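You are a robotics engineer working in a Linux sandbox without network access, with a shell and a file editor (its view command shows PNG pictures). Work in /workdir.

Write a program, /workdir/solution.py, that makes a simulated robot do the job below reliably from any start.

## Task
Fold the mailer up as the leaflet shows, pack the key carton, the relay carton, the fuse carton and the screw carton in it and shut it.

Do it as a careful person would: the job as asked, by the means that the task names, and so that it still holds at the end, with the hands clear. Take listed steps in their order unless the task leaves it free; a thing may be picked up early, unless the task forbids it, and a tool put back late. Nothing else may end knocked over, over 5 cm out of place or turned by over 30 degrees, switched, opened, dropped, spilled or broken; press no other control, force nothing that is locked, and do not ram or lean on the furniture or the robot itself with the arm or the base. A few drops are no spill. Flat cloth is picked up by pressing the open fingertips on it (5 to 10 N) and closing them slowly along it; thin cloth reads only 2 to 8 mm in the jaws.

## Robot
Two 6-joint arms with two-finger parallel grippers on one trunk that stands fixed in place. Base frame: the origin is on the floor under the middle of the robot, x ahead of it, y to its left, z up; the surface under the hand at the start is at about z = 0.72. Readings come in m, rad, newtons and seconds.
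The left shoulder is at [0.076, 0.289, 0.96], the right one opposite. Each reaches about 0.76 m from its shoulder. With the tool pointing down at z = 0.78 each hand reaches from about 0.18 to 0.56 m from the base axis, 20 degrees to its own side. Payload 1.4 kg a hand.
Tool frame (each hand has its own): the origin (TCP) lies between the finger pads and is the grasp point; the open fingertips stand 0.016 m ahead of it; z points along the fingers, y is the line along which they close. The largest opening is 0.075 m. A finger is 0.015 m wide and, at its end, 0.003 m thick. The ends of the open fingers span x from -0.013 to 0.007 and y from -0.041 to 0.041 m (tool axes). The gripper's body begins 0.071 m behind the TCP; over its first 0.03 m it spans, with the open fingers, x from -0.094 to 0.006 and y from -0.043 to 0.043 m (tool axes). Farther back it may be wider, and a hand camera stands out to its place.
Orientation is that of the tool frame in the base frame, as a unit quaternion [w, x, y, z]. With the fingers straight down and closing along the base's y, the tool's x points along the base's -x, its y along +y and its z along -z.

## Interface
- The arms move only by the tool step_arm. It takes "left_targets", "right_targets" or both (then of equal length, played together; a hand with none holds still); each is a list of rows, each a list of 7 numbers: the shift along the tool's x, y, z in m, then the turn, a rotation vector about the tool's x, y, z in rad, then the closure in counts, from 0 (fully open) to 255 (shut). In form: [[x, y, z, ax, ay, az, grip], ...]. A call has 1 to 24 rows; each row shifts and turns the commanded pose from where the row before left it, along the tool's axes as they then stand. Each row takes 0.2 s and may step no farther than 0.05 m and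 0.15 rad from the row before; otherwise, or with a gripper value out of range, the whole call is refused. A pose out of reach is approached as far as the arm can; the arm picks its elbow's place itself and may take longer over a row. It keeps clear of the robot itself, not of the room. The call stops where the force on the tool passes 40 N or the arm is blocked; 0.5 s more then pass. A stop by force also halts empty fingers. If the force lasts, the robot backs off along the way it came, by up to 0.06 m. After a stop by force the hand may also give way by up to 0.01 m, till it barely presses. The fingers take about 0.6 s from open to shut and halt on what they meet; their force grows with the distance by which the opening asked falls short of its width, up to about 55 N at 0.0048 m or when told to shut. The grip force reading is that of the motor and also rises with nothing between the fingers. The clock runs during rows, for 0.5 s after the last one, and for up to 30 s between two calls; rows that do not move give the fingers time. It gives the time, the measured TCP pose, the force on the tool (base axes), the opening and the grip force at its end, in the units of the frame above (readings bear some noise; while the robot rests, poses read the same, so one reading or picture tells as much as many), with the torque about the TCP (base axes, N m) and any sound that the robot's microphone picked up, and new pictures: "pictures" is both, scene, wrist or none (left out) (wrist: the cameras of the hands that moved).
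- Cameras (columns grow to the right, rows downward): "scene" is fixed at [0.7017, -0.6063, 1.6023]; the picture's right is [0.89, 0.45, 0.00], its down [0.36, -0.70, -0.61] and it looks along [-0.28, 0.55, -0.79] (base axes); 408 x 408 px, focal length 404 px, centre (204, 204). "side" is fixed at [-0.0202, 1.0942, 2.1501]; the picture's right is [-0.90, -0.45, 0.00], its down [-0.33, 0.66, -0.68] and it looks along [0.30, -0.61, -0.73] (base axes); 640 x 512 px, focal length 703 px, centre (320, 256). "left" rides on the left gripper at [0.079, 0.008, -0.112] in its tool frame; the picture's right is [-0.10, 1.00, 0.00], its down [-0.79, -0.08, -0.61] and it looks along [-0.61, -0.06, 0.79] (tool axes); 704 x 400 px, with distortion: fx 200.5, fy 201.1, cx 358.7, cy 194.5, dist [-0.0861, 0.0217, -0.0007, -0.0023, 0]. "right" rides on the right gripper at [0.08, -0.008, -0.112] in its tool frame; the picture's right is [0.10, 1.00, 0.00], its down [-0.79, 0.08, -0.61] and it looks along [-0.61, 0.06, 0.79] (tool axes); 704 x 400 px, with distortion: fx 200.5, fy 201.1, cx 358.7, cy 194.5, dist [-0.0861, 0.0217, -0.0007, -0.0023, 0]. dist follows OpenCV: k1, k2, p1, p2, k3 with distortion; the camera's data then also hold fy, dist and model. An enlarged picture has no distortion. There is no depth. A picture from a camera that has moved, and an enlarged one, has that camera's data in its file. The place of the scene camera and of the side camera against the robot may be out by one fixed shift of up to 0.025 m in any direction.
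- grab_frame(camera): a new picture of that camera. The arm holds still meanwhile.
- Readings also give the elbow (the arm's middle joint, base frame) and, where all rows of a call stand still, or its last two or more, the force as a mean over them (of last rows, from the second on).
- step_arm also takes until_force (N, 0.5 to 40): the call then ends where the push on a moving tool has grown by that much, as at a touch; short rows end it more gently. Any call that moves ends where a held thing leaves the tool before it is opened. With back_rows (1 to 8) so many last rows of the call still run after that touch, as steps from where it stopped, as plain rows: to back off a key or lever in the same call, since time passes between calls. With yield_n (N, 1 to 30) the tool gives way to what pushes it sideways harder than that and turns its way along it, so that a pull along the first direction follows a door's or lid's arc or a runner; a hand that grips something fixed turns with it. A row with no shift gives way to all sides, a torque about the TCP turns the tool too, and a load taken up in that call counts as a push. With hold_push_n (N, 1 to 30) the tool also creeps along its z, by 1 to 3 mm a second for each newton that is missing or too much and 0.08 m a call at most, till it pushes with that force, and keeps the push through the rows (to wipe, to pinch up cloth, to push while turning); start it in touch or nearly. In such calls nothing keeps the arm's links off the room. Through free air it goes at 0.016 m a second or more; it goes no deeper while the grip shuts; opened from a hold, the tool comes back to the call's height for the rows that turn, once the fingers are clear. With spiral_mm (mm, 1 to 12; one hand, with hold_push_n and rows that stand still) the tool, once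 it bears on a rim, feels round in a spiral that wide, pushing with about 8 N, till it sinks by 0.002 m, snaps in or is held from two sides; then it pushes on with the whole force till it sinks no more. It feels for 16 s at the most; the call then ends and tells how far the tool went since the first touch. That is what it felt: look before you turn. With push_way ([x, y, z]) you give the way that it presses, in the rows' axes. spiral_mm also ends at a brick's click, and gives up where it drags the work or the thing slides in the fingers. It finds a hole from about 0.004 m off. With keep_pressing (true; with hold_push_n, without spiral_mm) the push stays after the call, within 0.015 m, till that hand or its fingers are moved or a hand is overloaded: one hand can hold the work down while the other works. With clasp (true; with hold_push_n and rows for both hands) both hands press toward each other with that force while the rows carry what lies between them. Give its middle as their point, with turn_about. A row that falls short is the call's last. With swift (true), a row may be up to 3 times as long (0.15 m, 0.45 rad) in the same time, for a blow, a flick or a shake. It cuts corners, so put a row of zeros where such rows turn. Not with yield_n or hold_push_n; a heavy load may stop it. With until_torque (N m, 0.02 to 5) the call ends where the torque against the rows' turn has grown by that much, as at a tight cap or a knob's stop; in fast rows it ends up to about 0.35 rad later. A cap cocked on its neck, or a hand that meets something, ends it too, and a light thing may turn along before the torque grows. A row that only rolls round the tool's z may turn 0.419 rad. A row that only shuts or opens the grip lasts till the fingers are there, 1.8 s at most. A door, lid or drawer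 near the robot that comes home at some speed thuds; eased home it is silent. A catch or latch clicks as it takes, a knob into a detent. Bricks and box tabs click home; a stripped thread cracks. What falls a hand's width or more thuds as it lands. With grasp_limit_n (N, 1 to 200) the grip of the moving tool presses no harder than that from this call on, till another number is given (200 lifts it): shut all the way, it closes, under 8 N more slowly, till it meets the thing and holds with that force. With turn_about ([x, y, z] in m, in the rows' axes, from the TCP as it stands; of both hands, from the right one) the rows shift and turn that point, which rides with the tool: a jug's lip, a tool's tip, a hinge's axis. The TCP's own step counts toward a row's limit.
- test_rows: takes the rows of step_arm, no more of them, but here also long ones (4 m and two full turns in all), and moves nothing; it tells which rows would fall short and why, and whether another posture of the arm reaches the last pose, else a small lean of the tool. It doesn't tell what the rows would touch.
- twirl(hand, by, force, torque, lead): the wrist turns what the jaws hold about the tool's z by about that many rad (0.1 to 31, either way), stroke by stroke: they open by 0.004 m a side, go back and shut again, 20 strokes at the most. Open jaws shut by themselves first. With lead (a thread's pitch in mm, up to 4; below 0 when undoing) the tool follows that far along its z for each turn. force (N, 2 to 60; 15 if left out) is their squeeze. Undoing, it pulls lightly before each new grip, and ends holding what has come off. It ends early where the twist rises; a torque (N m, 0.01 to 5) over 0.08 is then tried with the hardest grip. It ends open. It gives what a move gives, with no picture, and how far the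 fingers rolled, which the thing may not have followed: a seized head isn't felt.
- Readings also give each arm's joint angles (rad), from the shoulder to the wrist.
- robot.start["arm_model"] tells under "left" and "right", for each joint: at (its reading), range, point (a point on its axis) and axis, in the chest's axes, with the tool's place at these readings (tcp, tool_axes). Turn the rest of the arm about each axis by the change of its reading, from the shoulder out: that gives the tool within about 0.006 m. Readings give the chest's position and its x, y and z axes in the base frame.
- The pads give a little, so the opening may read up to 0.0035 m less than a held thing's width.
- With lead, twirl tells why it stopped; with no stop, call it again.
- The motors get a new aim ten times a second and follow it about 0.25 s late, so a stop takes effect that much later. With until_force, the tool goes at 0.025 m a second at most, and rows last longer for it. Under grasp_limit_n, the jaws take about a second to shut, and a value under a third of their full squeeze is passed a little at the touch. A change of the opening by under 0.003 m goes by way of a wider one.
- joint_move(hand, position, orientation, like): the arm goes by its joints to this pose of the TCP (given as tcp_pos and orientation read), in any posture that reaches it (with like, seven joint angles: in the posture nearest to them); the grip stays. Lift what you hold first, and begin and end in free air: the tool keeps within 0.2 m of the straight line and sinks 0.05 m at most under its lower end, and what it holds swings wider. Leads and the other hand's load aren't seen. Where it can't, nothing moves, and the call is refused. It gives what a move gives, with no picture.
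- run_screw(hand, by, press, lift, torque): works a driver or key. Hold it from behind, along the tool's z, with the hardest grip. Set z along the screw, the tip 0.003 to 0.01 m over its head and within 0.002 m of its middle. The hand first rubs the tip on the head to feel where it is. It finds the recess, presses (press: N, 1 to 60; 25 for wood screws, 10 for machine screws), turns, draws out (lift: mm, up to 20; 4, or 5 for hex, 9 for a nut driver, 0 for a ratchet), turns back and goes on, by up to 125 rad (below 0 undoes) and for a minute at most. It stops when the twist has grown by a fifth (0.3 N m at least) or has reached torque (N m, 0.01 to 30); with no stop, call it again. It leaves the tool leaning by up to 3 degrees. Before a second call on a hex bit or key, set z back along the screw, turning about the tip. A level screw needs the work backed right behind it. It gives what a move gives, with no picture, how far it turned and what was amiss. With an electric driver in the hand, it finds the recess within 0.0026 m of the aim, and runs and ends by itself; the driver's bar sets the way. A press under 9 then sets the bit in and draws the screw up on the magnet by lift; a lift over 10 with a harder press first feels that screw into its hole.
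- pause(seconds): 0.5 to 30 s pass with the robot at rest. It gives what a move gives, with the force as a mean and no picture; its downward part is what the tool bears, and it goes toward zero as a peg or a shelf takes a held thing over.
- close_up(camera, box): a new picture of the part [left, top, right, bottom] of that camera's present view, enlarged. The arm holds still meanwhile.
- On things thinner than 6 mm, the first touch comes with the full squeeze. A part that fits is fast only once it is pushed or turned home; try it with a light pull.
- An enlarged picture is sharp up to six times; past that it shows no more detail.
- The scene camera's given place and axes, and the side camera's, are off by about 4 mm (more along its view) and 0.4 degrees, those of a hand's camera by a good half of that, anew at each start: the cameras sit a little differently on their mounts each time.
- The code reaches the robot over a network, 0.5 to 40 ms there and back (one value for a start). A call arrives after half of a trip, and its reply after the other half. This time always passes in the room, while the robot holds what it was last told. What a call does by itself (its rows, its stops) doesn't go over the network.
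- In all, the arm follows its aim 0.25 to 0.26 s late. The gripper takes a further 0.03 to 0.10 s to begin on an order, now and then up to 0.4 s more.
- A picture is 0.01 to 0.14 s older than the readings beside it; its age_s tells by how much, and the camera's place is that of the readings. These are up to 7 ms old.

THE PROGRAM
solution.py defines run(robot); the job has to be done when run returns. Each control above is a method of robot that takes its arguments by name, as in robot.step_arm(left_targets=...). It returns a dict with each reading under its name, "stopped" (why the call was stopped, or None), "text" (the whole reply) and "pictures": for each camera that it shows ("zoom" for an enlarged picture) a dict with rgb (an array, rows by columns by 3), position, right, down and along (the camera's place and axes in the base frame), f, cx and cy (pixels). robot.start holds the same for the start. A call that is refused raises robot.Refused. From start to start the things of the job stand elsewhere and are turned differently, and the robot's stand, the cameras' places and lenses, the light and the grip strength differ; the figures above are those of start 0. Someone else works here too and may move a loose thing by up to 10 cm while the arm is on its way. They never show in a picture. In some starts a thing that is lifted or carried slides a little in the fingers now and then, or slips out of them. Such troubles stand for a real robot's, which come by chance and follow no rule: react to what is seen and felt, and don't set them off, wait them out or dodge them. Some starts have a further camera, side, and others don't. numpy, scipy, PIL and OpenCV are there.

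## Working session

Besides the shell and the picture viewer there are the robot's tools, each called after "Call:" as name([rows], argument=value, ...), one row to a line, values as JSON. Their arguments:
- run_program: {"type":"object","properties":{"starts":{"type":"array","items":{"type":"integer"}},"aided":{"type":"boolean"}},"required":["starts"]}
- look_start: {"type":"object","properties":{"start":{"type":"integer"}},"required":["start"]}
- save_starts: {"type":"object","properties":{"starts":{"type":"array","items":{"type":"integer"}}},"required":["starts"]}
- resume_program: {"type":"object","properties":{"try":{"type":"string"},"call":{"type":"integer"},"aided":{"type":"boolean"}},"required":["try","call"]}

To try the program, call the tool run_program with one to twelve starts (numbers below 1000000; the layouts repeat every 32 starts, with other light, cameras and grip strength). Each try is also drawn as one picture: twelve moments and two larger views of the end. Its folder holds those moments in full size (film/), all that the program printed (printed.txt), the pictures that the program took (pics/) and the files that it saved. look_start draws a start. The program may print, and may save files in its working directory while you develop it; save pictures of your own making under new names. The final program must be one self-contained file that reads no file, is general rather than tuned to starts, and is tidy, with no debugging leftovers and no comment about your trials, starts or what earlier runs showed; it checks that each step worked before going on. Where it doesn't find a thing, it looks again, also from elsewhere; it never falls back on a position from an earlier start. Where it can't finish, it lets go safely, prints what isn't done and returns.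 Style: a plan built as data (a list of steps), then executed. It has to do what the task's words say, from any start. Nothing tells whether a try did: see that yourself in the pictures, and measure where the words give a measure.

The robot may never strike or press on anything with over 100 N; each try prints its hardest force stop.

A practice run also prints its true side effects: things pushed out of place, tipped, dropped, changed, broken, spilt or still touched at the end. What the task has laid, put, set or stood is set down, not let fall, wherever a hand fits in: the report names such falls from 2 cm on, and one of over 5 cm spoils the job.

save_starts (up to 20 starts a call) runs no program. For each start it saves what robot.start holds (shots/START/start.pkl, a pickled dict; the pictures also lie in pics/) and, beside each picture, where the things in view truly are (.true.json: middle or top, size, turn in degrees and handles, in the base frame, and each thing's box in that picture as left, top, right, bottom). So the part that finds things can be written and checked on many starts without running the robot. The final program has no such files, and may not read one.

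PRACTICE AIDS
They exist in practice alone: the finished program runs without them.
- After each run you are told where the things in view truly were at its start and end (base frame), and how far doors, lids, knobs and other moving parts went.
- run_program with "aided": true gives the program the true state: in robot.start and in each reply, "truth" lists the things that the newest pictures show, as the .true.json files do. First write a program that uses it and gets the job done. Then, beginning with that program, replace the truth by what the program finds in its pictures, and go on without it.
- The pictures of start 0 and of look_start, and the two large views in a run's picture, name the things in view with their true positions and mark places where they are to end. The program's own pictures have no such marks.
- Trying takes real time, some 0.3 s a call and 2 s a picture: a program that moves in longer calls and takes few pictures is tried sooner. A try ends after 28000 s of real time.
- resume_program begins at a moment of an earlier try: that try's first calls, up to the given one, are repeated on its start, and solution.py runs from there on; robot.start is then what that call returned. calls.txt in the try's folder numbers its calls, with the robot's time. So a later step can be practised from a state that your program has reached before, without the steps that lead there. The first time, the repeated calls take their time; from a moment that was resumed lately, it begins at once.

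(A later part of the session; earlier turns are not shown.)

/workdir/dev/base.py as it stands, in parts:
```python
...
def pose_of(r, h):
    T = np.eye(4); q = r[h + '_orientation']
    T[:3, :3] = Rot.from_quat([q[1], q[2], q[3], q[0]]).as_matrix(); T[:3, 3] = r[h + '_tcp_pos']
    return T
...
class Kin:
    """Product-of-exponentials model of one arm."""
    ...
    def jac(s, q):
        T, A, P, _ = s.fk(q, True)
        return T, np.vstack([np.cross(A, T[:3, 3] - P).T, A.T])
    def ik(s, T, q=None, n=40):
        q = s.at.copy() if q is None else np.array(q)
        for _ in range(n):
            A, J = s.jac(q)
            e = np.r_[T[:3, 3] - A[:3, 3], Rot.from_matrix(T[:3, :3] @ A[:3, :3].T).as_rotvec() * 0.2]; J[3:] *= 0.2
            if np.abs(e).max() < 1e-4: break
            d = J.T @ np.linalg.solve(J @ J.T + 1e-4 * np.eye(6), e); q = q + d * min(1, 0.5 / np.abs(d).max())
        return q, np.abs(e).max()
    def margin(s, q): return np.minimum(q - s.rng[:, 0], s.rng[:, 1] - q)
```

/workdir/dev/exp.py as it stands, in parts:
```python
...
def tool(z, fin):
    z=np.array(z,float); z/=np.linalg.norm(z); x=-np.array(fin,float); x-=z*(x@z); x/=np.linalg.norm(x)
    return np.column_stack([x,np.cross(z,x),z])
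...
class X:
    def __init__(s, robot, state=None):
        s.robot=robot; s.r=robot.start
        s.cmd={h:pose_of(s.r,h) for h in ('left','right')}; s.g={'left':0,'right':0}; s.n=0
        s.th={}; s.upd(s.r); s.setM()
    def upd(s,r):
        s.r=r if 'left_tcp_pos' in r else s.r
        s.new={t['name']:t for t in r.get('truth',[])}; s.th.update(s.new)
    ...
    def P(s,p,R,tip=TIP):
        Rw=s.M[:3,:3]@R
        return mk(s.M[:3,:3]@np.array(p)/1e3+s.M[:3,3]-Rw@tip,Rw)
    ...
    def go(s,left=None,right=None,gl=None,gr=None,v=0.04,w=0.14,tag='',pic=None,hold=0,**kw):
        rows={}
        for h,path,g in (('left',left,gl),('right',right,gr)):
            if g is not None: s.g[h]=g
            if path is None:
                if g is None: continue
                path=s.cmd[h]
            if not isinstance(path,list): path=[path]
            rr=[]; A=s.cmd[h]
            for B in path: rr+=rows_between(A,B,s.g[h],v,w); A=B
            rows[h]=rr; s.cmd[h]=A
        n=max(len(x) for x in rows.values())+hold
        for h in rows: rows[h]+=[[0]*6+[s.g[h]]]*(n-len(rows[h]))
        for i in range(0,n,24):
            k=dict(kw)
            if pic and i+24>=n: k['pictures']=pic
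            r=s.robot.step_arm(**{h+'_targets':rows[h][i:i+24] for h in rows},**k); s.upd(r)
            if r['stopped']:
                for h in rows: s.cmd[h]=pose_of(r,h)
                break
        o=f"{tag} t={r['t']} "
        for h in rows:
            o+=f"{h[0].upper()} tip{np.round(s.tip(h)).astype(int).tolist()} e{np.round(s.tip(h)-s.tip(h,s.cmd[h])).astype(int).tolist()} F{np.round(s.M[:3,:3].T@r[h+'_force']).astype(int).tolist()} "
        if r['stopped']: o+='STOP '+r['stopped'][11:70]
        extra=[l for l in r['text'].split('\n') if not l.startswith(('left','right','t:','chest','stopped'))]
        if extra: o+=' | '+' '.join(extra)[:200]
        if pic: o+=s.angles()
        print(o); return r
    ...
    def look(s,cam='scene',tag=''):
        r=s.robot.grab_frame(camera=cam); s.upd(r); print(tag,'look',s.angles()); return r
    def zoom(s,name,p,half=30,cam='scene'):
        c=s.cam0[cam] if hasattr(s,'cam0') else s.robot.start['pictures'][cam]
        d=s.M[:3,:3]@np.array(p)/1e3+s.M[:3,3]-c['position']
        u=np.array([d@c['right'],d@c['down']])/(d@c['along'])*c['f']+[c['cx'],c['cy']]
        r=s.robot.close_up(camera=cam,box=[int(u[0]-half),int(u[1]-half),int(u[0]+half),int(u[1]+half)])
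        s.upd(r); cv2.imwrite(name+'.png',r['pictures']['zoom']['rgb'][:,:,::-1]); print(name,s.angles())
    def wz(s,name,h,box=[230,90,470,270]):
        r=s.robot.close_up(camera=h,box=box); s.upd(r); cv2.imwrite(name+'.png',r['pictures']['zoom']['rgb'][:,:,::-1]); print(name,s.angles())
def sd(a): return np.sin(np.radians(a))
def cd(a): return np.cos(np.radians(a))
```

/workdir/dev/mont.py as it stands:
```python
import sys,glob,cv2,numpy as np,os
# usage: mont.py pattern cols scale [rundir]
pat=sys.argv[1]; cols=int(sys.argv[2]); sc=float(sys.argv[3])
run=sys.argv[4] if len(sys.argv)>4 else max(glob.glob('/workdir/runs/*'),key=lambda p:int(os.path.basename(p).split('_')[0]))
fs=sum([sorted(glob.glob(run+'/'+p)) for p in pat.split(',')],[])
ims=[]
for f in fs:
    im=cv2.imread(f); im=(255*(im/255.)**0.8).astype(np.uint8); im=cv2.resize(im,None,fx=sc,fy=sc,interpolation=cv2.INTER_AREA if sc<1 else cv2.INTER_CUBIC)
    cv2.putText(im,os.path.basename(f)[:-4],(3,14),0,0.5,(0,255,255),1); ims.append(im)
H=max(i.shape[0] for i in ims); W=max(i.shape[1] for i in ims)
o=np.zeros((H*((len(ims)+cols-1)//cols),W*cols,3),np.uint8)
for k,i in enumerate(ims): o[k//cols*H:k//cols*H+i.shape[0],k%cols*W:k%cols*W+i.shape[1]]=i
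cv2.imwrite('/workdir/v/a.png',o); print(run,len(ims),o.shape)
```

View /workdir/v/a.png

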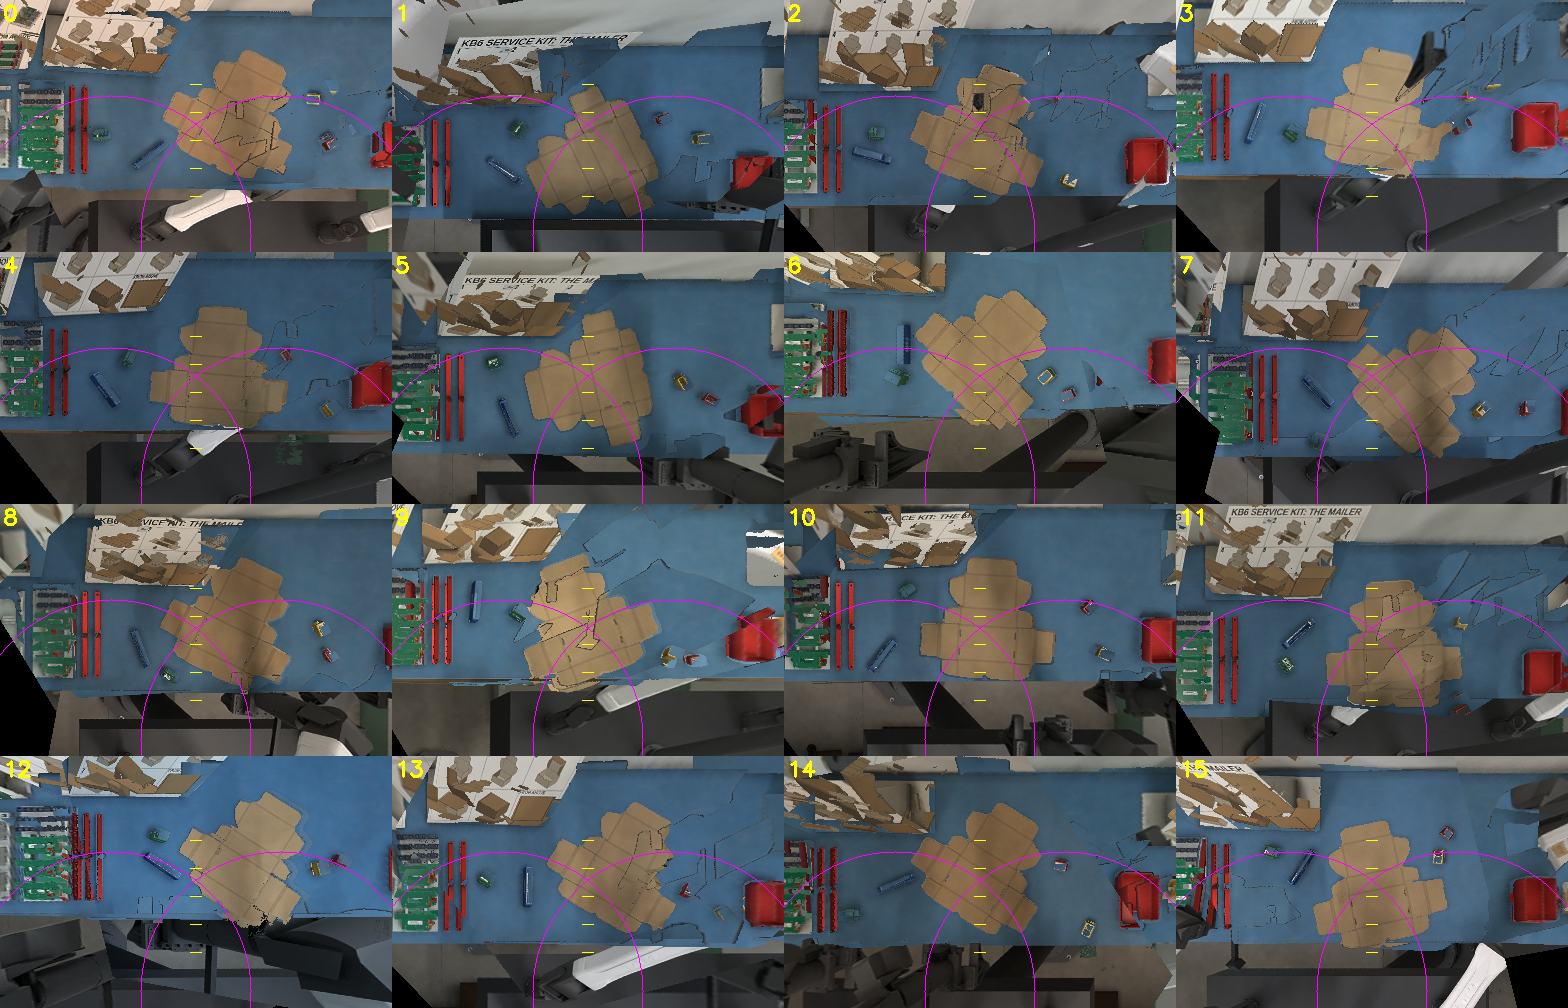

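View /workdir/v/b.png

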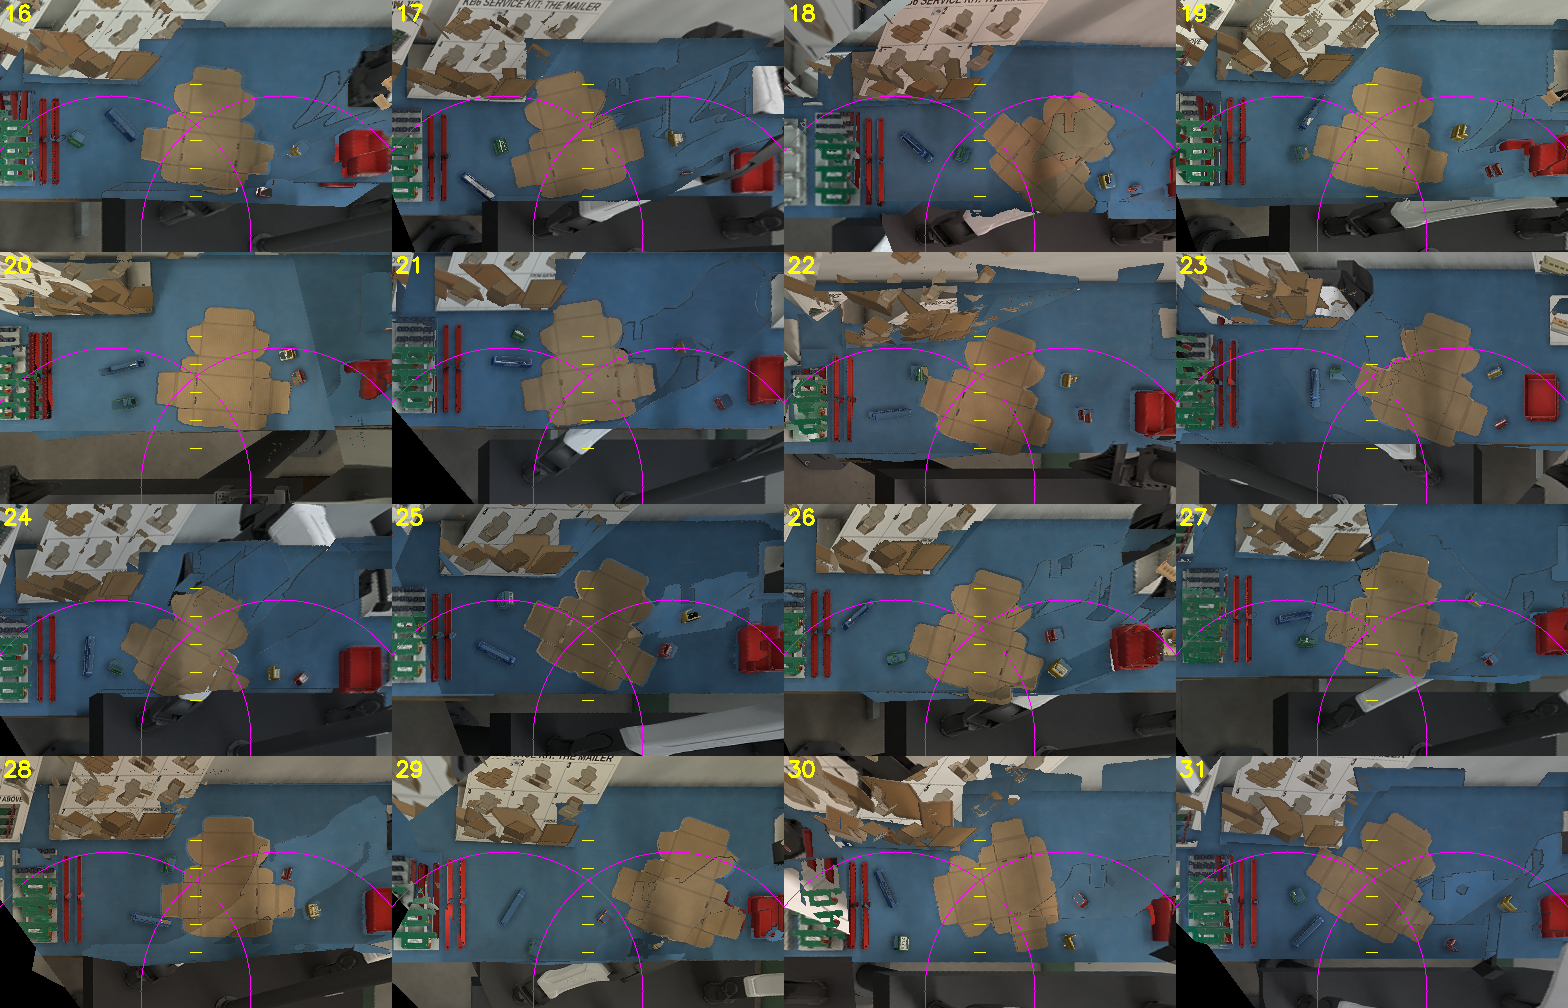

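```bash
cd /workdir; python3 - <<'E'
s=open('dev/exp.py').read()
s=s.replace("s.th={}; s.upd","st0=pickle.load(open('/workdir/shots/0/start.pkl','rb')); s.K={h:Kin(st0,h) for h in ('left','right')}; s.log=open('full.txt','w')\n        s.th={}; s.upd")
s=s.replace("        s.r=r if 'left","        s.log.write(r['text']+'\\n\\n'); s.log.flush()\n        s.r=r if 'left")
s=s.replace("            rows[h]=rr; s.cmd[h]=A","""            rows[h]=rr; s.cmd[h]=A
            q,e=s.K[h].ik(A); mg=s.K[h].margin(q)
            if e>1e-3 or mg.min()<0.03 or q[2]<0.5: print('  !! reach',h,np.round(q,2),round(e,4))""")
s=s.replace("if not l.startswith(('left','right','t:','chest','stopped'))]","if not l.startswith(('left_','right_','t:','chest','stopped')) and 'joints allow' not in l]")
s=s.replace("' '.join(extra)[:200]","' '.join(extra)[:300]")
open('dev/exp.py','w').write(s)
E
cat > solution.py <<'E'
import sys; sys.path.insert(0,'/workdir/dev')
from exp import *
def run(robot):
    x=X(robot); P=x.P
    RL=tool([sd(30),sd(10),-cd(30)],[0,1,0])
    RR=tool([-sd(45),0,-cd(45)],[0,1,0])
    t=np.array([-0.003,-0.0115,0.016])
    x.go(left=P([-30,0,60],RL),right=P([255,0,50],RR,t),gl=255,gr=187,tag='pre')
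    x.go(left=P([-30,0,15],RL),right=P([255,0,15],RR,t),tag='low')
    x.go(left=P([-30,0,-25],RL),right=P([255,0,-5],RR,t),v=0.008,tag='press')
    b=[290,110,410,190]
    x.wz('z0','right',b)
    x.go(right=P([235,0,-5],RR,t),v=0.005,tag='push')
    x.wz('z1','right',b)
    x.go(right=P([215,0,-5],RR,t),v=0.005,tag='push')
    x.wz('z2','right',b)
    x.go(right=P([210,0,12],RR,t),v=0.003,tag='lift')
    x.wz('z3','right',b)
    x.go(right=P([190,0,30],RR,t),v=0.005,tag='lift',pic='scene')
    x.wz('z4','right')
    x.zoom('z5',[103,0,35],60)
E
```

```text
(no output)
```

Call:
run_program(starts=[0], aided=true)

```text
start 0: the program ran to its end; ended at 10 s after 13 calls; force stops 0; side effects: none; picture: runs/007_start0/film.png
truly, at the start (base frame, m): mailer middle [0.413, -0.1, 0.721], turned -116.0 degrees; key carton middle [0.341, 0.182, 0.728], turned -53.0 degrees; mailer inside top [0.417, -0.102, 0.723], turned -116.0 degrees; relay carton middle [0.41, 0.356, 0.73], turned -89.0 degrees; fuse carton middle [0.385, -0.458, 0.728], turned 119.0 degrees; screw carton middle [0.531, -0.413, 0.728], turned 86.0 degrees; mailer right outer wall middle [0.354, -0.222, 0.721], turned to 0.0 degrees (shut 90.0, open 0.0); mailer right wall top middle [0.338, -0.253, 0.721], turned to 0.0 degrees (shut 90.0, open 0.0); mailer left front ear middle [0.387, 0.054, 0.721], turned to -0.0 degrees (shut 90.0, open 0.0); mailer right front ear middle [0.275, -0.174, 0.721], turned to -0.0 degrees (shut 90.0, open 0.0); mailer right inner wall middle [0.323, -0.284, 0.721], turned to 0.0 degrees (shut 90.0, open 0.0); mailer right back ear middle [0.439, -0.255, 0.721], turned to 0.0 degrees (shut 90.0, open 0.0); mailer front wall middle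 [0.33, -0.059, 0.721], turned to 0.0 degrees (shut 90.0, open 0.0); mailer left outer wall middle [0.473, 0.021, 0.721], turned to 0.0 degrees (shut 90.0, open 0.0); mailer left wall top middle [0.488, 0.052, 0.721], turned to 0.0 degrees (shut 90.0, open 0.0); mailer back wall middle [0.497, -0.142, 0.721], turned to -0.0 degrees (shut 90.0, open 0.0)
truly, at the end (base frame, m): mailer middle [0.413, -0.1, 0.721], turned -116.0 degrees; key carton middle [0.341, 0.182, 0.728], turned -53.0 degrees; mailer inside top [0.417, -0.102, 0.723], turned -116.0 degrees; relay carton middle [0.41, 0.356, 0.73], turned -89.0 degrees; fuse carton middle [0.385, -0.458, 0.728], turned 119.0 degrees; screw carton middle [0.531, -0.413, 0.728], turned 86.0 degrees; mailer right inner wall middle [0.323, -0.284, 0.721], turned to 0.0 degrees (shut 90.0, open 0.0); mailer left outer wall middle [0.473, 0.021, 0.721], turned to 0.0 degrees (shut 90.0, open 0.0); mailer right wall top middle [0.338, -0.253, 0.721], turned to 0.0 degrees (shut 90.0, open 0.0); mailer front wall middle [0.33, -0.059, 0.721], turned to 0.0 degrees (shut 90.0, open 0.0); mailer back wall middle [0.497, -0.142, 0.721], turned to -0.0 degrees (shut 90.0, open 0.0); mailer right outer wall middle [0.354, -0.222, 0.721], turned to 0.0 degrees (shut 90.0, open 0.0); mailer left front ear middle [0.387, 0.054, 0.721], turned to -0.0 degrees (shut 90.0, open 0.0); mailer left back ear middle [0.552, -0.027, 0.721], turned to 0.0 degrees (shut 90.0, open 0.0); mailer left wall top middle [0.488, 0.052, 0.721], turned to 0.0 degrees (shut 90.0, open 0.0); mailer right front ear middle [0.275, -0.174, 0.721], turned to -0.0 degrees (shut 90.0, open 0.0)
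truly, parts that move: mailer right outer wall turns from 90 (shut) to 0 (open) degrees: 0 at the start, 0 to 0 on the way, 0 at the end; mailer right wall top turns from 90 (shut) to 0 (open) degrees: 0 at the start, 0 to 0 on the way, 0 at the end; mailer left front ear turns from 90 (shut) to 0 (open) degrees: -0 at the start, -0 to -0 on the way, -0 at the end; mailer right front ear turns from 90 (shut) to 0 (open) degrees: -0 at the start, -0 to -0 on the way, -0 at the end; mailer right inner wall turns from 90 (shut) to 0 (open) degrees: 0 at the start, 0 to 0 on the way, 0 at the end; mailer right back ear turns from 90 (shut) to 0 (open) degrees: 0 at the start, 0 to 0 on the way, 0 at the end; mailer front wall turns from 90 (shut) to 0 (open) degrees: 0 at the start, 0 to 0 on the way, 0 at the end; mailer left outer wall turns from 90 (shut) to 0 (open) degrees: 0 at the start, 0 to 0 on the way, 0 at the end
pre t=2.1 L tip[-30, 0, 63] e[0, 0, 3] F[-1, -5, 0] R tip[247, -2, 58] e[1, -2, 0] F[-1, -2, 1] 
low t=2.8 L tip[-31, 4, 45] e[-1, 4, 30] F[0, -1, 0] R tip[247, -2, 56] e[0, -2, 33] F[-1, 0, 1]  | right hand out of reach, approached as far as the arm can: row 1 (row 1: the arm would meet the robot's body; short by 0.035 m and 0.0 rad)
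press t=3.8 L tip[-29, 5, 40] e[1, 5, 65] F[0, 3, -1] R tip[247, -2, 56] e[0, -2, 53] F[0, -2, 0]  | right hand out of reach, approached as far as the arm can: row 1 (row 1: the arm would meet the robot's body; short by 0.006 m and 0.0 rad)
z0   M[0, 0, 1],-116,0
push t=5.2 R tip[229, -1, 54] e[2, -1, 51] F[0, 1, -1] 
z1   M[0, 0, 1],-116,0
push t=6.7 R tip[210, 0, 54] e[3, 0, 51] F[1, 0, -1] 
z2   M[0, 0, 1],-116,0
lift t=8.5 R tip[205, 1, 69] e[3, 1, 49] F[0, 1, -1] 
z3   M[0, 0, 1],-116,0
lift t=10.3 R tip[184, 1, 89] e[3, 1, 51] F[0, -1, -2]   M[0, 0, 1],-116,0
z4   M[0, 0, 1],-116,0
z5   M[0, 0, 1],-116,0
```

```bash
cd /workdir; python3 dev/mont.py 'z*.png' 3 0.7
```

```text
/workdir/runs/007_start0 6 (572, 1479, 3)
```

View /workdir/v/a.png

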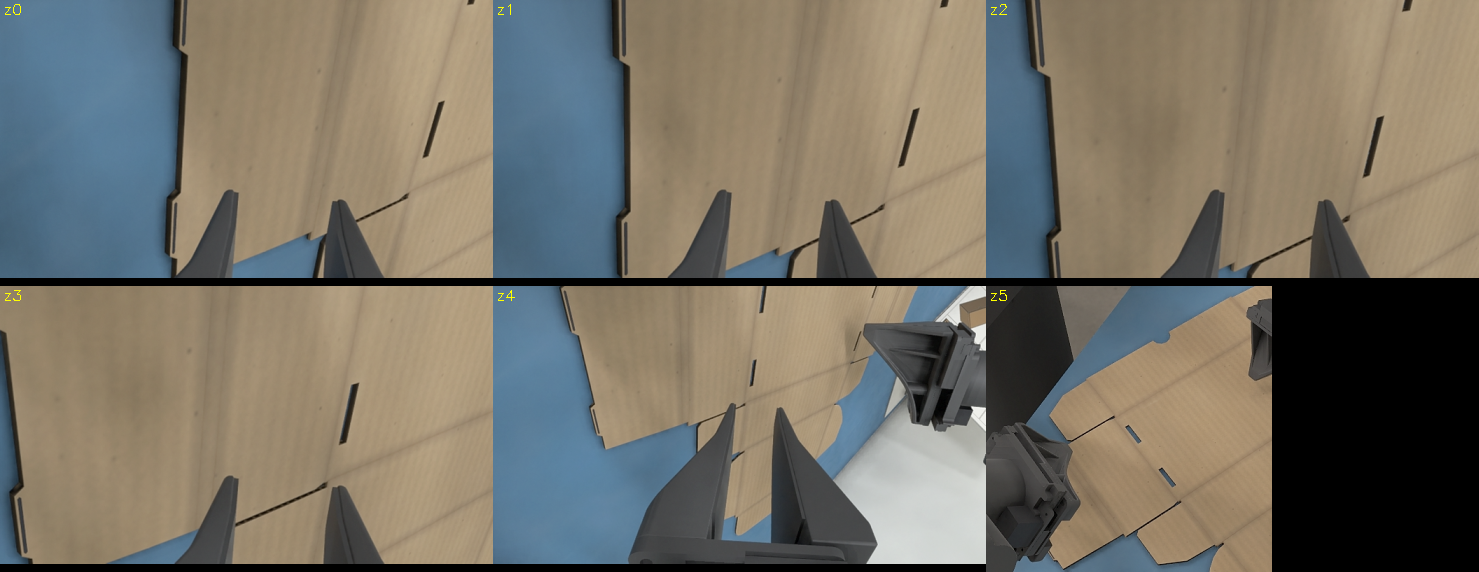

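```bash
cd /workdir; python3 - <<'E'
import pickle,cv2,numpy as np
def proj(c,P):
    d=P-c['position']; z=d@c['along']
    return np.stack([d@c['right']/z*c['f']+c['cx'], d@c['down']/z*c['f']+c['cy']],-1)
ims=[]
for s,n in ((3,'scene'),(9,'scene'),(7,'scene'),(0,'scene'),(2,'scene'),(30,'scene')):
    c=pickle.load(open(f'shots/{s}/start.pkl','rb'))['pictures'][n]
    im=(255*(cv2.resize(c['rgb'],None,fx=1.3,fy=1.3,interpolation=cv2.INTER_CUBIC)/255.)**.6).astype(np.uint8)
    for z in (0.90,0.86):
        P=np.array([[.17,.40,z],[.17,-.40,z],[-.1,-.40,z],[-.1,.40,z]])
        cv2.polylines(im,[(proj(c,P)*1.3).astype(np.int32)],True,(255,255,0) if z>.88 else (0,255,255),1)
    ims.append(im)
cv2.imwrite('v/a.png',np.vstack([np.hstack(ims[:3]),np.hstack(ims[3:])])[:,:,::-1])
E
```

```text
(no output)
```

View /workdir/v/a.png

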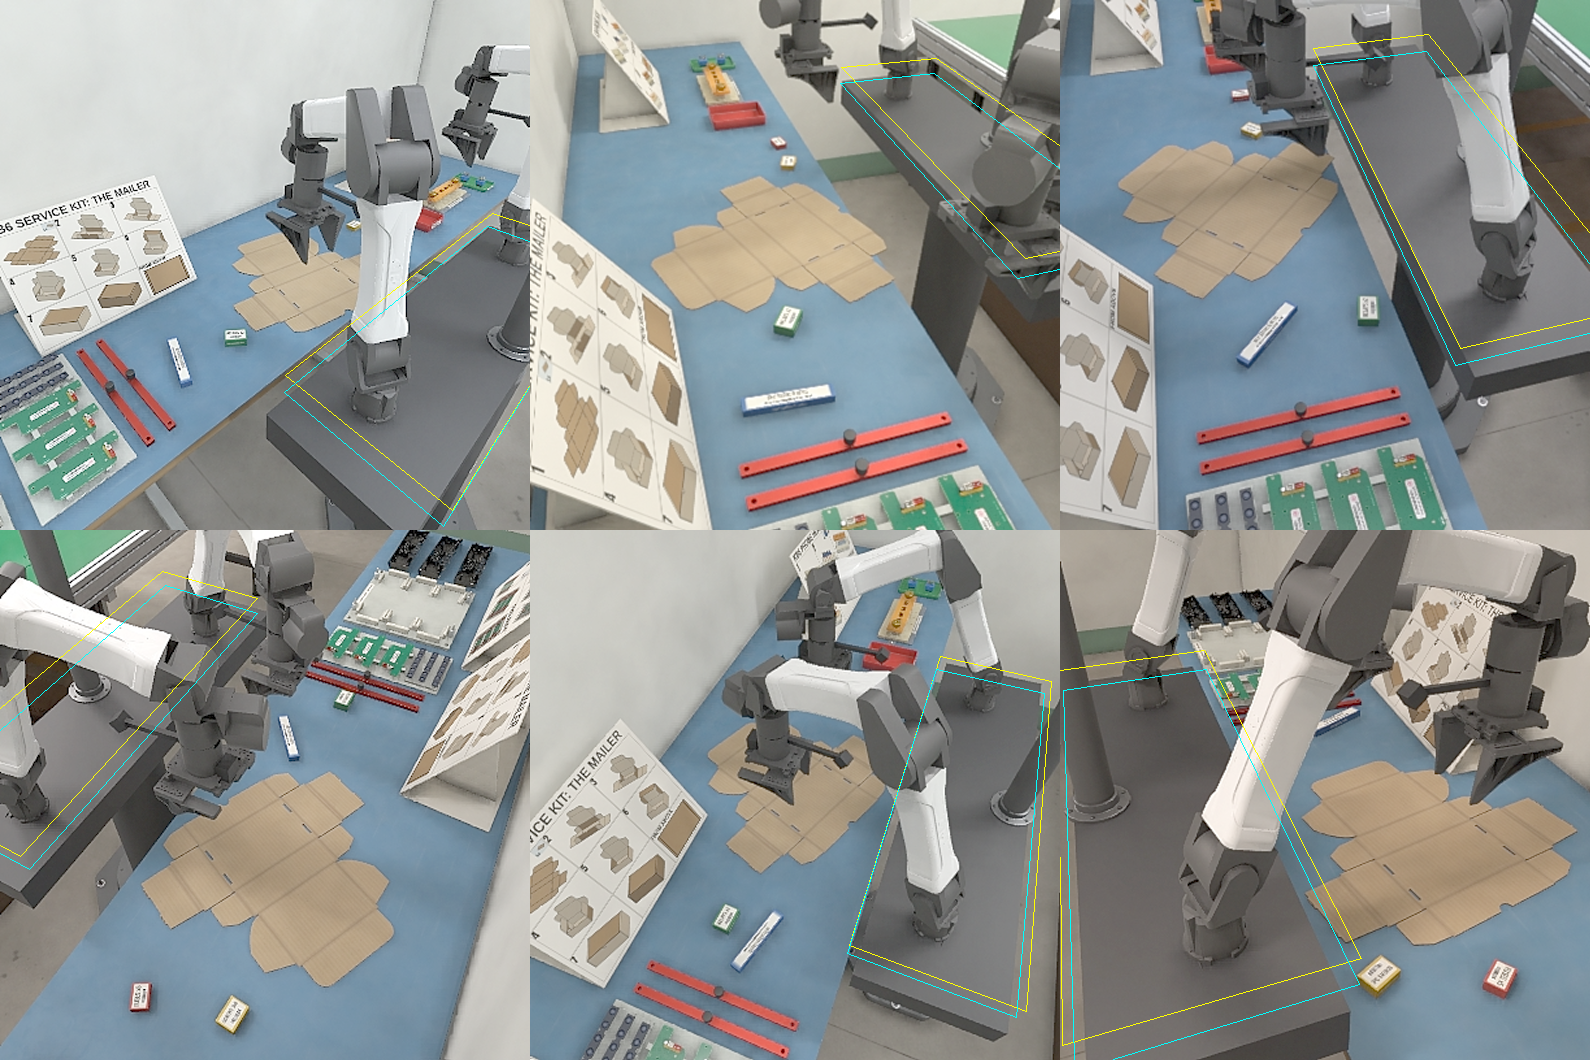

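```bash
cd /workdir; sed -i "s/RL=tool(.*/RL=tool([sd(25),sd(10),-cd(25)],[0,1,0])/" solution.py; cat >> solution.py <<'E'
    x.go(right=P([150,0,40],RR,t),v=0.01,tag='lift',pic='scene')
    x.go(right=P([105,0,45],RR,t),v=0.01,tag='90',pic='scene')
    x.zoom('z6',[103,0,35],60)
    x.go(right=P([170,0,45],RR,t),v=0.01,tag='back',pic='scene')
    x.go(right=P([250,0,20],RR,t),v=0.02,tag='back',pic='scene')
    x.zoom('z7',[103,0,35],60)
    robot.pause(seconds=10); x.look()
E
```

```text
(no output)
```

Call:
run_program(starts=[27], aided=true)

```text
start 27: the program ran to its end; ended at 29 s after 21 calls; force stops 0; side effects: kit box is still touched; picture: runs/008_start27/film.png
truly, at the start (base frame, m): mailer middle [0.419, -0.052, 0.721], turned -100.0 degrees; key carton middle [0.485, 0.297, 0.728], turned 101.0 degrees; mailer inside top [0.423, -0.053, 0.723], turned -100.0 degrees; relay carton middle [0.398, 0.259, 0.73], turned 90.0 degrees; fuse carton middle [0.338, -0.397, 0.728], turned -48.0 degrees; screw carton middle [0.555, -0.352, 0.728], turned -123.0 degrees; mailer right outer wall middle [0.395, -0.185, 0.721], turned to 0.0 degrees (shut 90.0, open 0.0); mailer right front ear middle [0.306, -0.161, 0.721], turned to -0.0 degrees (shut 90.0, open 0.0); mailer right wall top middle [0.389, -0.219, 0.721], turned to 0.0 degrees (shut 90.0, open 0.0); mailer right inner wall middle [0.383, -0.253, 0.721], turned to 0.0 degrees (shut 90.0, open 0.0); mailer right back ear middle [0.487, -0.194, 0.721], turned to 0.0 degrees (shut 90.0, open 0.0); mailer front wall middle [0.327, -0.036, 0.721], turned to 0.0 degrees (shut 90.0, open 0.0); mailer back wall middle [0.511, -0.068, 0.721], turned to -0.0 degrees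 (shut 90.0, open 0.0); mailer right lid wing middle [0.581, -0.198, 0.721], turned to 0.0 degrees (shut 90.0, open 0.0); display circuit board middle [0.363, 0.619, 0.738], turned -91.0 degrees; hold-down bar middle [0.48, 0.463, 0.735], turned -90.0 degrees
truly, at the end (base frame, m): mailer middle [0.428, -0.028, 0.721], turned -101.0 degrees; key carton middle [0.485, 0.297, 0.728], turned 101.0 degrees; mailer inside top [0.432, -0.029, 0.723], turned -101.0 degrees; relay carton middle [0.398, 0.259, 0.73], turned 90.0 degrees; fuse carton middle [0.338, -0.397, 0.728], turned -48.0 degrees; screw carton middle [0.555, -0.352, 0.728], turned -123.0 degrees; mailer right inner wall middle [0.39, -0.229, 0.722], turned to 0.5 degrees (shut 90.0, open 0.0); mailer back wall middle [0.519, -0.045, 0.722], turned to 0.1 degrees (shut 90.0, open 0.0); mailer front wall middle [0.337, -0.011, 0.722], turned to 0.3 degrees (shut 90.0, open 0.0); mailer right wall top middle [0.397, -0.195, 0.722], turned to 0.1 degrees (shut 90.0, open 0.0); mailer left outer wall middle [0.453, 0.105, 0.722], turned to 0.6 degrees (shut 90.0, open 0.0); mailer left back ear middle [0.541, 0.08, 0.722], turned to 0.3 degrees (shut 90.0, open 0.0); mailer left front ear middle [0.361, 0.114, 0.722], turned to 0.3 degrees (shut 90.0, open 0.0); mailer right outer wall middle [0.403, -0.161, 0.722], turned to 0.0 degrees (shut 90.0, open 0.0); mailer left wall top middle [0.459, 0.139, 0.722], turned to -0.2 degrees (shut 90.0, open 0.0); mailer right back ear middle [0.494, -0.17, 0.722], turned to 0.2 degrees (shut 90.0, open 0.0)
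truly, parts that move: mailer right outer wall turns from 90 (shut) to 0 (open) degrees: 0 at the start, 0 to 0 on the way, 0 at the end; mailer right front ear turns from 90 (shut) to 0 (open) degrees: -0 at the start, -0 to -0 on the way, 0 at the end; mailer right wall top turns from 90 (shut) to 0 (open) degrees: 0 at the start, 0 to 3.1 on the way, 0.1 at the end; mailer right inner wall turns from 90 (shut) to 0 (open) degrees: 0 at the start, 0 to 4 on the way, 0.5 at the end; mailer right back ear turns from 90 (shut) to 0 (open) degrees: 0 at the start, 0 to 0.2 on the way, 0.2 at the end; mailer front wall turns from 90 (shut) to 0 (open) degrees: 0 at the start, 0 to 0.3 on the way, 0.3 at the end; mailer back wall turns from 90 (shut) to 0 (open) degrees: -0 at the start, -0 to 0.1 on the way, 0.1 at the end; mailer right lid wing turns from 90 (shut) to 0 (open) degrees: 0 at the start, 0 to 0 on the way, 0 at the end
pre t=3.2 L tip[-35, 0, 64] e[-5, 0, 4] F[-1, -2, 1] R tip[248, -1, 59] e[2, -1, 1] F[-1, -2, 0] 
low t=4.1 L tip[-30, 7, 24] e[0, 7, 9] F[-1, 0, 0] R tip[248, -3, 25] e[1, -3, 2] F[1, -2, 0] 
press t=5.8 L tip[-31, 5, 6] e[-1, 5, 31] F[-5, -5, 13] R tip[248, -3, 10] e[1, -3, 7] F[0, -2, 2] 
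z0   M[0, 0, 1],-100,0
push t=7.1 R tip[240, 2, 9] e[13, 2, 6] F[2, 0, 2] 
z1   M[0, 0, 1],-100,0
push t=8.7 R tip[225, 7, 10] e[18, 7, 6] F[9, 2, 8] 
z2   M[0, 0, 1],-100,0
lift t=10.4 R tip[224, 5, 10] e[22, 5, -10] F[8, 1, 1] 
z3   M[0, 0, 1],-100,0
lift t=12.1 R tip[220, 6, 18] e[38, 6, -20] F[12, 1, 0]  riw=3 rwt=3 M[0, 0, 1],-100,0
z4  riw=3 rwt=3 M[0, 0, 1],-100,0
z5  riw=3 rwt=3 M[0, 0, 1],-100,0
lift t=13.7 R tip[203, 9, 19] e[61, 9, -30] F[17, 2, 1]  riw=4 rwt=3 M[-14, 3, 1],-100,0
90 t=15.2 R tip[102, -3, 44] e[6, -3, -9] F[0, 1, -1]   M[-25, 5, 1],-101,0
z6   M[-25, 5, 1],-101,0
back t=17.1 R tip[162, -3, 48] e[0, -3, -5] F[-1, 0, 0]   M[-25, 5, 1],-101,0
back t=18.6 R tip[240, -1, 30] e[-2, -1, 2] F[-1, -1, 0]   M[-25, 5, 1],-101,0
z7   M[-25, 5, 1],-101,0
 look   M[-25, 5, 1],-101,0
```

```bash
cd /workdir; python3 dev/mont.py 'z*.png' 3 0.7
```

```text
/workdir/runs/008_start27 8 (858, 1479, 3)
```

View /workdir/v/a.png

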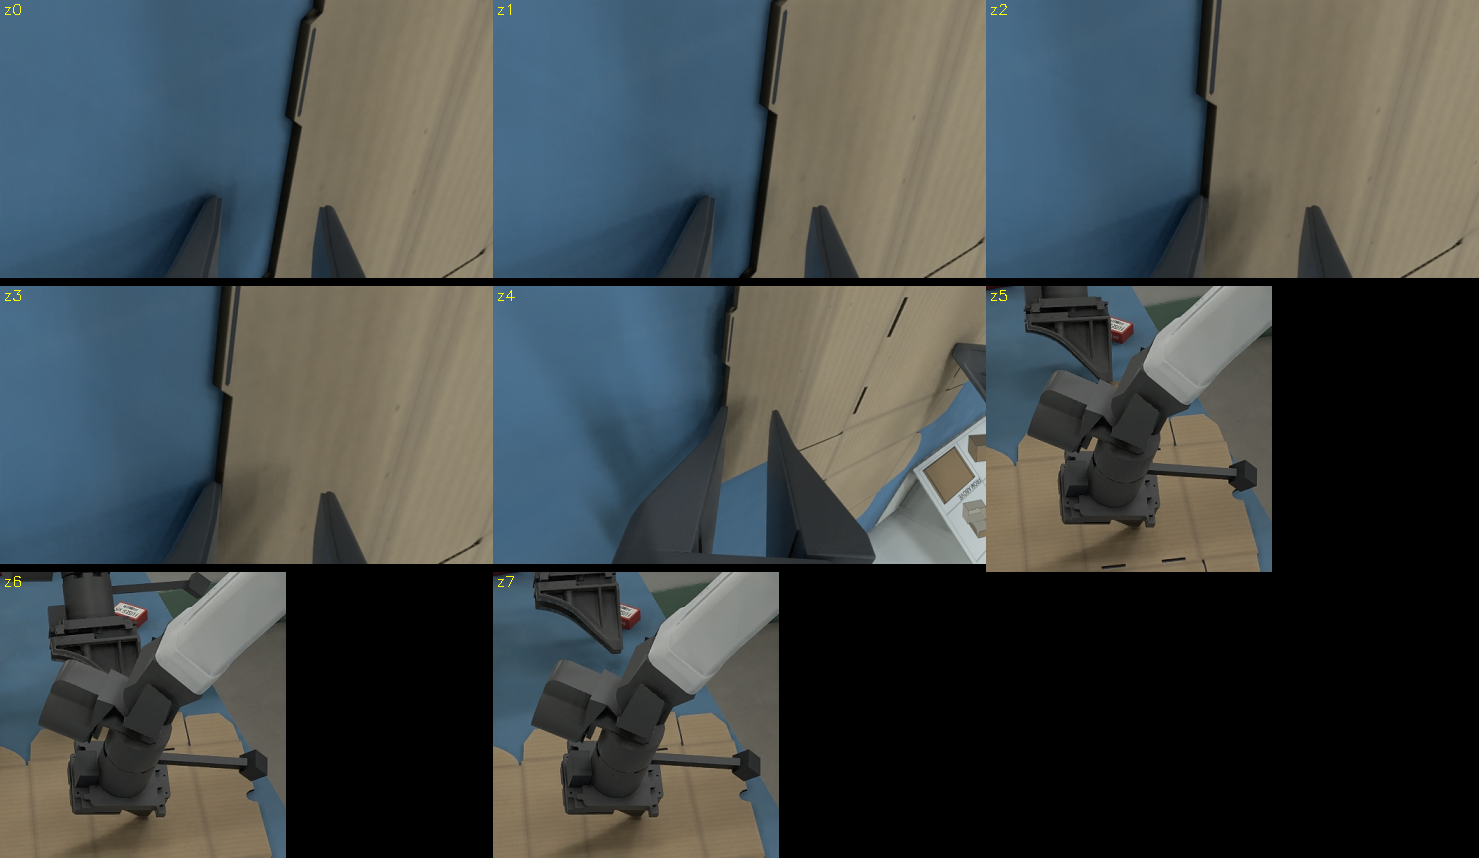

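```bash
cd /workdir; python3 - <<'E'
s=open('dev/exp.py').read()
s=s.replace("""            if r['stopped']:
                for h in rows: s.cmd[h]=pose_of(r,h)
                break
""","""            if r['stopped'] or 'out of reach' in r['text']:
                for h in rows: s.cmd[h]=pose_of(r,h)
                break
        else:
            s.data.append(({h:s.cmd[h].copy() for h in s.cmd},{k:v for k,v in r.items() if k!='pictures'})); pickle.dump(s.data,open('data.pkl','wb'))
""").replace("s.th={}; s.upd","s.data=[]; s.th={}; s.upd")
open('dev/exp.py','w').write(s)
E
cat > solution.py <<'E'
import sys; sys.path.insert(0,'/workdir/dev')
from exp import *
def run(robot):
    x=X(robot); P=x.P
    RL=tool([sd(25),sd(10),-cd(25)],[0,1,0])
    RR=tool([-sd(20),0,-cd(20)],[0,1,0])
    t=np.array([-0.003,0.0115,0.016])
    x.go(left=P([-30,0,60],RL),right=P([255,0,50],RR,t),gl=255,gr=187,tag='pre')
    x.go(left=P([-30,0,15],RL),right=P([255,0,15],RR,t),tag='low')
    x.go(left=P([-30,0,-25],RL),right=P([255,0,-5],RR,t),v=0.008,tag='press',hold=2)
    b=[290,110,410,190]
    x.go(right=P([205,0,-5],RR,t),v=0.005,tag='push',hold=2)
    x.wz('z0','right',b)
    for k,(a,r) in enumerate(((10,102),(20,102),(30,102),(45,102),(60,100),(75,95),(90,90),(110,85))):
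        x.go(right=P([103+r*cd(a),0,r*sd(a)+10],RR,t),v=0.005,tag=f'lift{a}',hold=2)
        x.wz(f'z{k+1}','right',[250,60,470,240])
    x.go(right=P([260,0,100],RR,t),v=0.02,tag='back',pic='scene')
    x.go(right=P([260,0,10],RR,t),v=0.02,tag='back',pic='scene')
    for d in ([0,0,-30],[0,30,-30],[0,-30,-30],[30,0,-30],[-10,0,-50]):
        x.go(right=P(np.add([290,0,0],d),RR,t),v=0.01,hold=3)
E
```

```text
(no output)
```

Call:
run_program(starts=[27], aided=true)

```text
start 27: the program ran to its end; ended at 40 s after 28 calls; force stops 0; side effects: kit box is still touched; picture: runs/009_start27/film.png
truly, at the start (base frame, m): mailer middle [0.419, -0.052, 0.721], turned -100.0 degrees; key carton middle [0.485, 0.297, 0.728], turned 101.0 degrees; mailer inside top [0.423, -0.053, 0.723], turned -100.0 degrees; relay carton middle [0.398, 0.259, 0.73], turned 90.0 degrees; fuse carton middle [0.338, -0.397, 0.728], turned -48.0 degrees; screw carton middle [0.555, -0.352, 0.728], turned -123.0 degrees; mailer right outer wall middle [0.395, -0.185, 0.721], turned to 0.0 degrees (shut 90.0, open 0.0); mailer right front ear middle [0.306, -0.161, 0.721], turned to -0.0 degrees (shut 90.0, open 0.0); mailer right wall top middle [0.389, -0.219, 0.721], turned to 0.0 degrees (shut 90.0, open 0.0); mailer right inner wall middle [0.383, -0.253, 0.721], turned to 0.0 degrees (shut 90.0, open 0.0); mailer right back ear middle [0.487, -0.194, 0.721], turned to 0.0 degrees (shut 90.0, open 0.0); mailer front wall middle [0.327, -0.036, 0.721], turned to 0.0 degrees (shut 90.0, open 0.0); mailer back wall middle [0.511, -0.068, 0.721], turned to -0.0 degrees (shut 90.0, open 0.0); mailer right lid wing middle [0.581, -0.198, 0.721], turned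 to 0.0 degrees (shut 90.0, open 0.0); display circuit board middle [0.363, 0.619, 0.738], turned -91.0 degrees; hold-down bar middle [0.48, 0.463, 0.735], turned -90.0 degrees
truly, at the end (base frame, m): mailer middle [0.419, -0.053, 0.721], turned -100.0 degrees; key carton middle [0.485, 0.297, 0.728], turned 101.0 degrees; mailer inside top [0.423, -0.053, 0.723], turned -100.0 degrees; relay carton middle [0.398, 0.259, 0.73], turned 90.0 degrees; fuse carton middle [0.338, -0.397, 0.728], turned -48.0 degrees; screw carton middle [0.555, -0.352, 0.728], turned -123.0 degrees; mailer right inner wall middle [0.383, -0.254, 0.722], turned to -0.0 degrees (shut 90.0, open 0.0); mailer left outer wall middle [0.443, 0.08, 0.721], turned to 0.0 degrees (shut 90.0, open 0.0); mailer back wall middle [0.511, -0.069, 0.721], turned to 0.0 degrees (shut 90.0, open 0.0); mailer front wall middle [0.328, -0.036, 0.721], turned to 0.0 degrees (shut 90.0, open 0.0); mailer right wall top middle [0.389, -0.22, 0.722], turned to -0.0 degrees (shut 90.0, open 0.0); mailer left back ear middle [0.532, 0.057, 0.722], turned to 0.0 degrees (shut 90.0, open 0.0); mailer left front ear middle [0.351, 0.089, 0.722], turned to 0.0 degrees (shut 90.0, open 0.0); mailer left wall top middle [0.449, 0.115, 0.722], turned to -0.0 degrees (shut 90.0, open 0.0); mailer right outer wall middle [0.395, -0.185, 0.722], turned to 0.0 degrees (shut 90.0, open 0.0); mailer left inner wall middle [0.455, 0.148, 0.722], turned to -0.0 degrees (shut 90.0, open 0.0)
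truly, parts that move: mailer right outer wall turns from 90 (shut) to 0 (open) degrees: 0 at the start, 0 to 0 on the way, 0 at the end; mailer right front ear turns from 90 (shut) to 0 (open) degrees: -0 at the start, -0 to -0 on the way, 0 at the end; mailer right wall top turns from 90 (shut) to 0 (open) degrees: 0 at the start, 0 to 0 on the way, -0 at the end; mailer right inner wall turns from 90 (shut) to 0 (open) degrees: 0 at the start, 0 to 0 on the way, -0 at the end; mailer right back ear turns from 90 (shut) to 0 (open) degrees: 0 at the start, 0 to 0 on the way, 0 at the end; mailer front wall turns from 90 (shut) to 0 (open) degrees: 0 at the start, 0 to 0 on the way, 0 at the end; mailer back wall turns from 90 (shut) to 0 (open) degrees: -0 at the start, -0 to -0 on the way, 0 at the end; mailer right lid wing turns from 90 (shut) to 0 (open) degrees: 0 at the start, 0 to 0 on the way, 0 at the end
pre t=3.3 L tip[-34, 1, 65] e[-4, 1, 5] F[1, 1, 1] R tip[268, -3, 49] e[2, -3, 3] F[0, -2, 0] 
low t=4.2 L tip[-31, 6, 23] e[-1, 6, 8] F[-1, 0, 0] R tip[268, 3, 15] e[2, 3, 4] F[1, -1, 0] 
press t=6.3 L tip[-31, 5, 6] e[-1, 5, 31] F[-5, -5, 12] R tip[268, 2, 4] e[2, 2, 13] F[1, 0, 7] 
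push t=9.2 R tip[262, 2, 1] e[46, 2, 10] F[13, 0, 16] 
z0   M[0, 0, 1],-100,0
lift10 t=11.5 R tip[219, -1, 17] e[5, -1, -6] F[1, 1, 0] 
z1   M[0, 0, 1],-100,0
lift20 t=13.3 R tip[215, -4, 32] e[5, -4, -9] F[-1, 1, -1] 
z2   M[0, 0, 1],-100,0
lift30 t=15.0 R tip[207, -4, 49] e[5, -4, -8] F[-1, -1, 0] 
z3   M[0, 0, 1],-100,0
lift45 t=17.1 R tip[192, -3, 70] e[6, -3, -9] F[1, 0, -1] 
z4   M[0, 0, 1],-100,0
lift60 t=19.3 R tip[168, -3, 85] e[4, -3, -8] F[0, 0, -1] 
z5   M[0, 0, 1],-100,0
lift75 t=21.4 R tip[142, -3, 92] e[4, -3, -6] F[1, 0, -1] 
z6   M[0, 0, 1],-100,0
lift90 t=23.3 R tip[116, -4, 97] e[2, -4, 1] F[1, -1, 0] 
z7   M[0, 0, 1],-100,0
lift110 t=25.7 R tip[87, -4, 87] e[3, -4, 1] F[1, -1, 0] 
z8   M[0, 0, 1],-100,0
back t=28.2 R tip[271, -3, 90] e[0, -3, -6] F[-1, -3, 0]   M[0, 0, 1],-100,0
back t=29.7 R tip[272, 3, 10] e[1, 3, 4] F[-1, -1, 0]   M[0, 0, 1],-100,0
 t=32.0 R tip[279, 3, 3] e[-22, 3, 37] F[-2, -1, 20] 
 t=33.7 R tip[278, 5, 4] e[-23, -25, 38] F[0, -4, 17] 
 t=36.0 R tip[279, 0, 3] e[-22, 30, 37] F[0, 3, 21] 
 t=38.1 R tip[282, 3, 4] e[-49, 3, 38] F[-8, 1, 14] 
 t=40.3 R tip[277, 3, 3] e[-14, 3, 57] F[7, 0, 31]
```

```bash
cd /workdir; python3 dev/mont.py 'z*.png' 3 0.7; cat > dev/fitkp.py <<'E'
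import sys,glob; sys.path.insert(0,'/workdir/dev')
from exp import *
st=pickle.load(open('/workdir/shots/0/start.pkl','rb')); K={h:Kin(st,h) for h in('left','right')}
D=[];Tq=[]
for f in sys.argv[1:]:
  for cmd,r in pickle.load(open(f,'rb')):
    for h in K:
        q=np.array(r[h+'_joint angles'])[[0,1,3,4,5,6]]
        q,_=K[h].ik(pose_of(r,h),q); qc,_=K[h].ik(cmd[h],q); T,J=K[h].jac(q)
        D.append(qc-q); Tq.append(-J.T@np.r_[r.get(h+'_mean force',r[h+'_force']),r[h+'_torque']])
D=np.array(D);Tq=np.array(Tq)
for j in range(6):
    A=np.c_[D[:,j],np.ones(len(D))]; c=np.linalg.lstsq(A,Tq[:,j],rcond=None)[0]; print(j,c,np.std(A@c-Tq[:,j]).round(3),np.std(Tq[:,j]).round(3),np.abs(D[:,j]).max().round(3))
E
python3 dev/fitkp.py runs/009*/data.pkl
```

```text
/workdir/runs/009_start27 9 (834, 1479, 3)
0 [74.7254 -0.0826] 0.266 1.009 0.053
1 [65.5732  0.0037] 0.792 2.408 0.106
2 [63.0386  0.3296] 0.409 0.925 0.045
3 [ 9.9723 -0.182 ] 0.235 0.538 0.206
4 [10.8975  0.1034] 0.15 0.634 0.207
5 [ 8.782  -0.0275] 0.03 0.177 0.072
```

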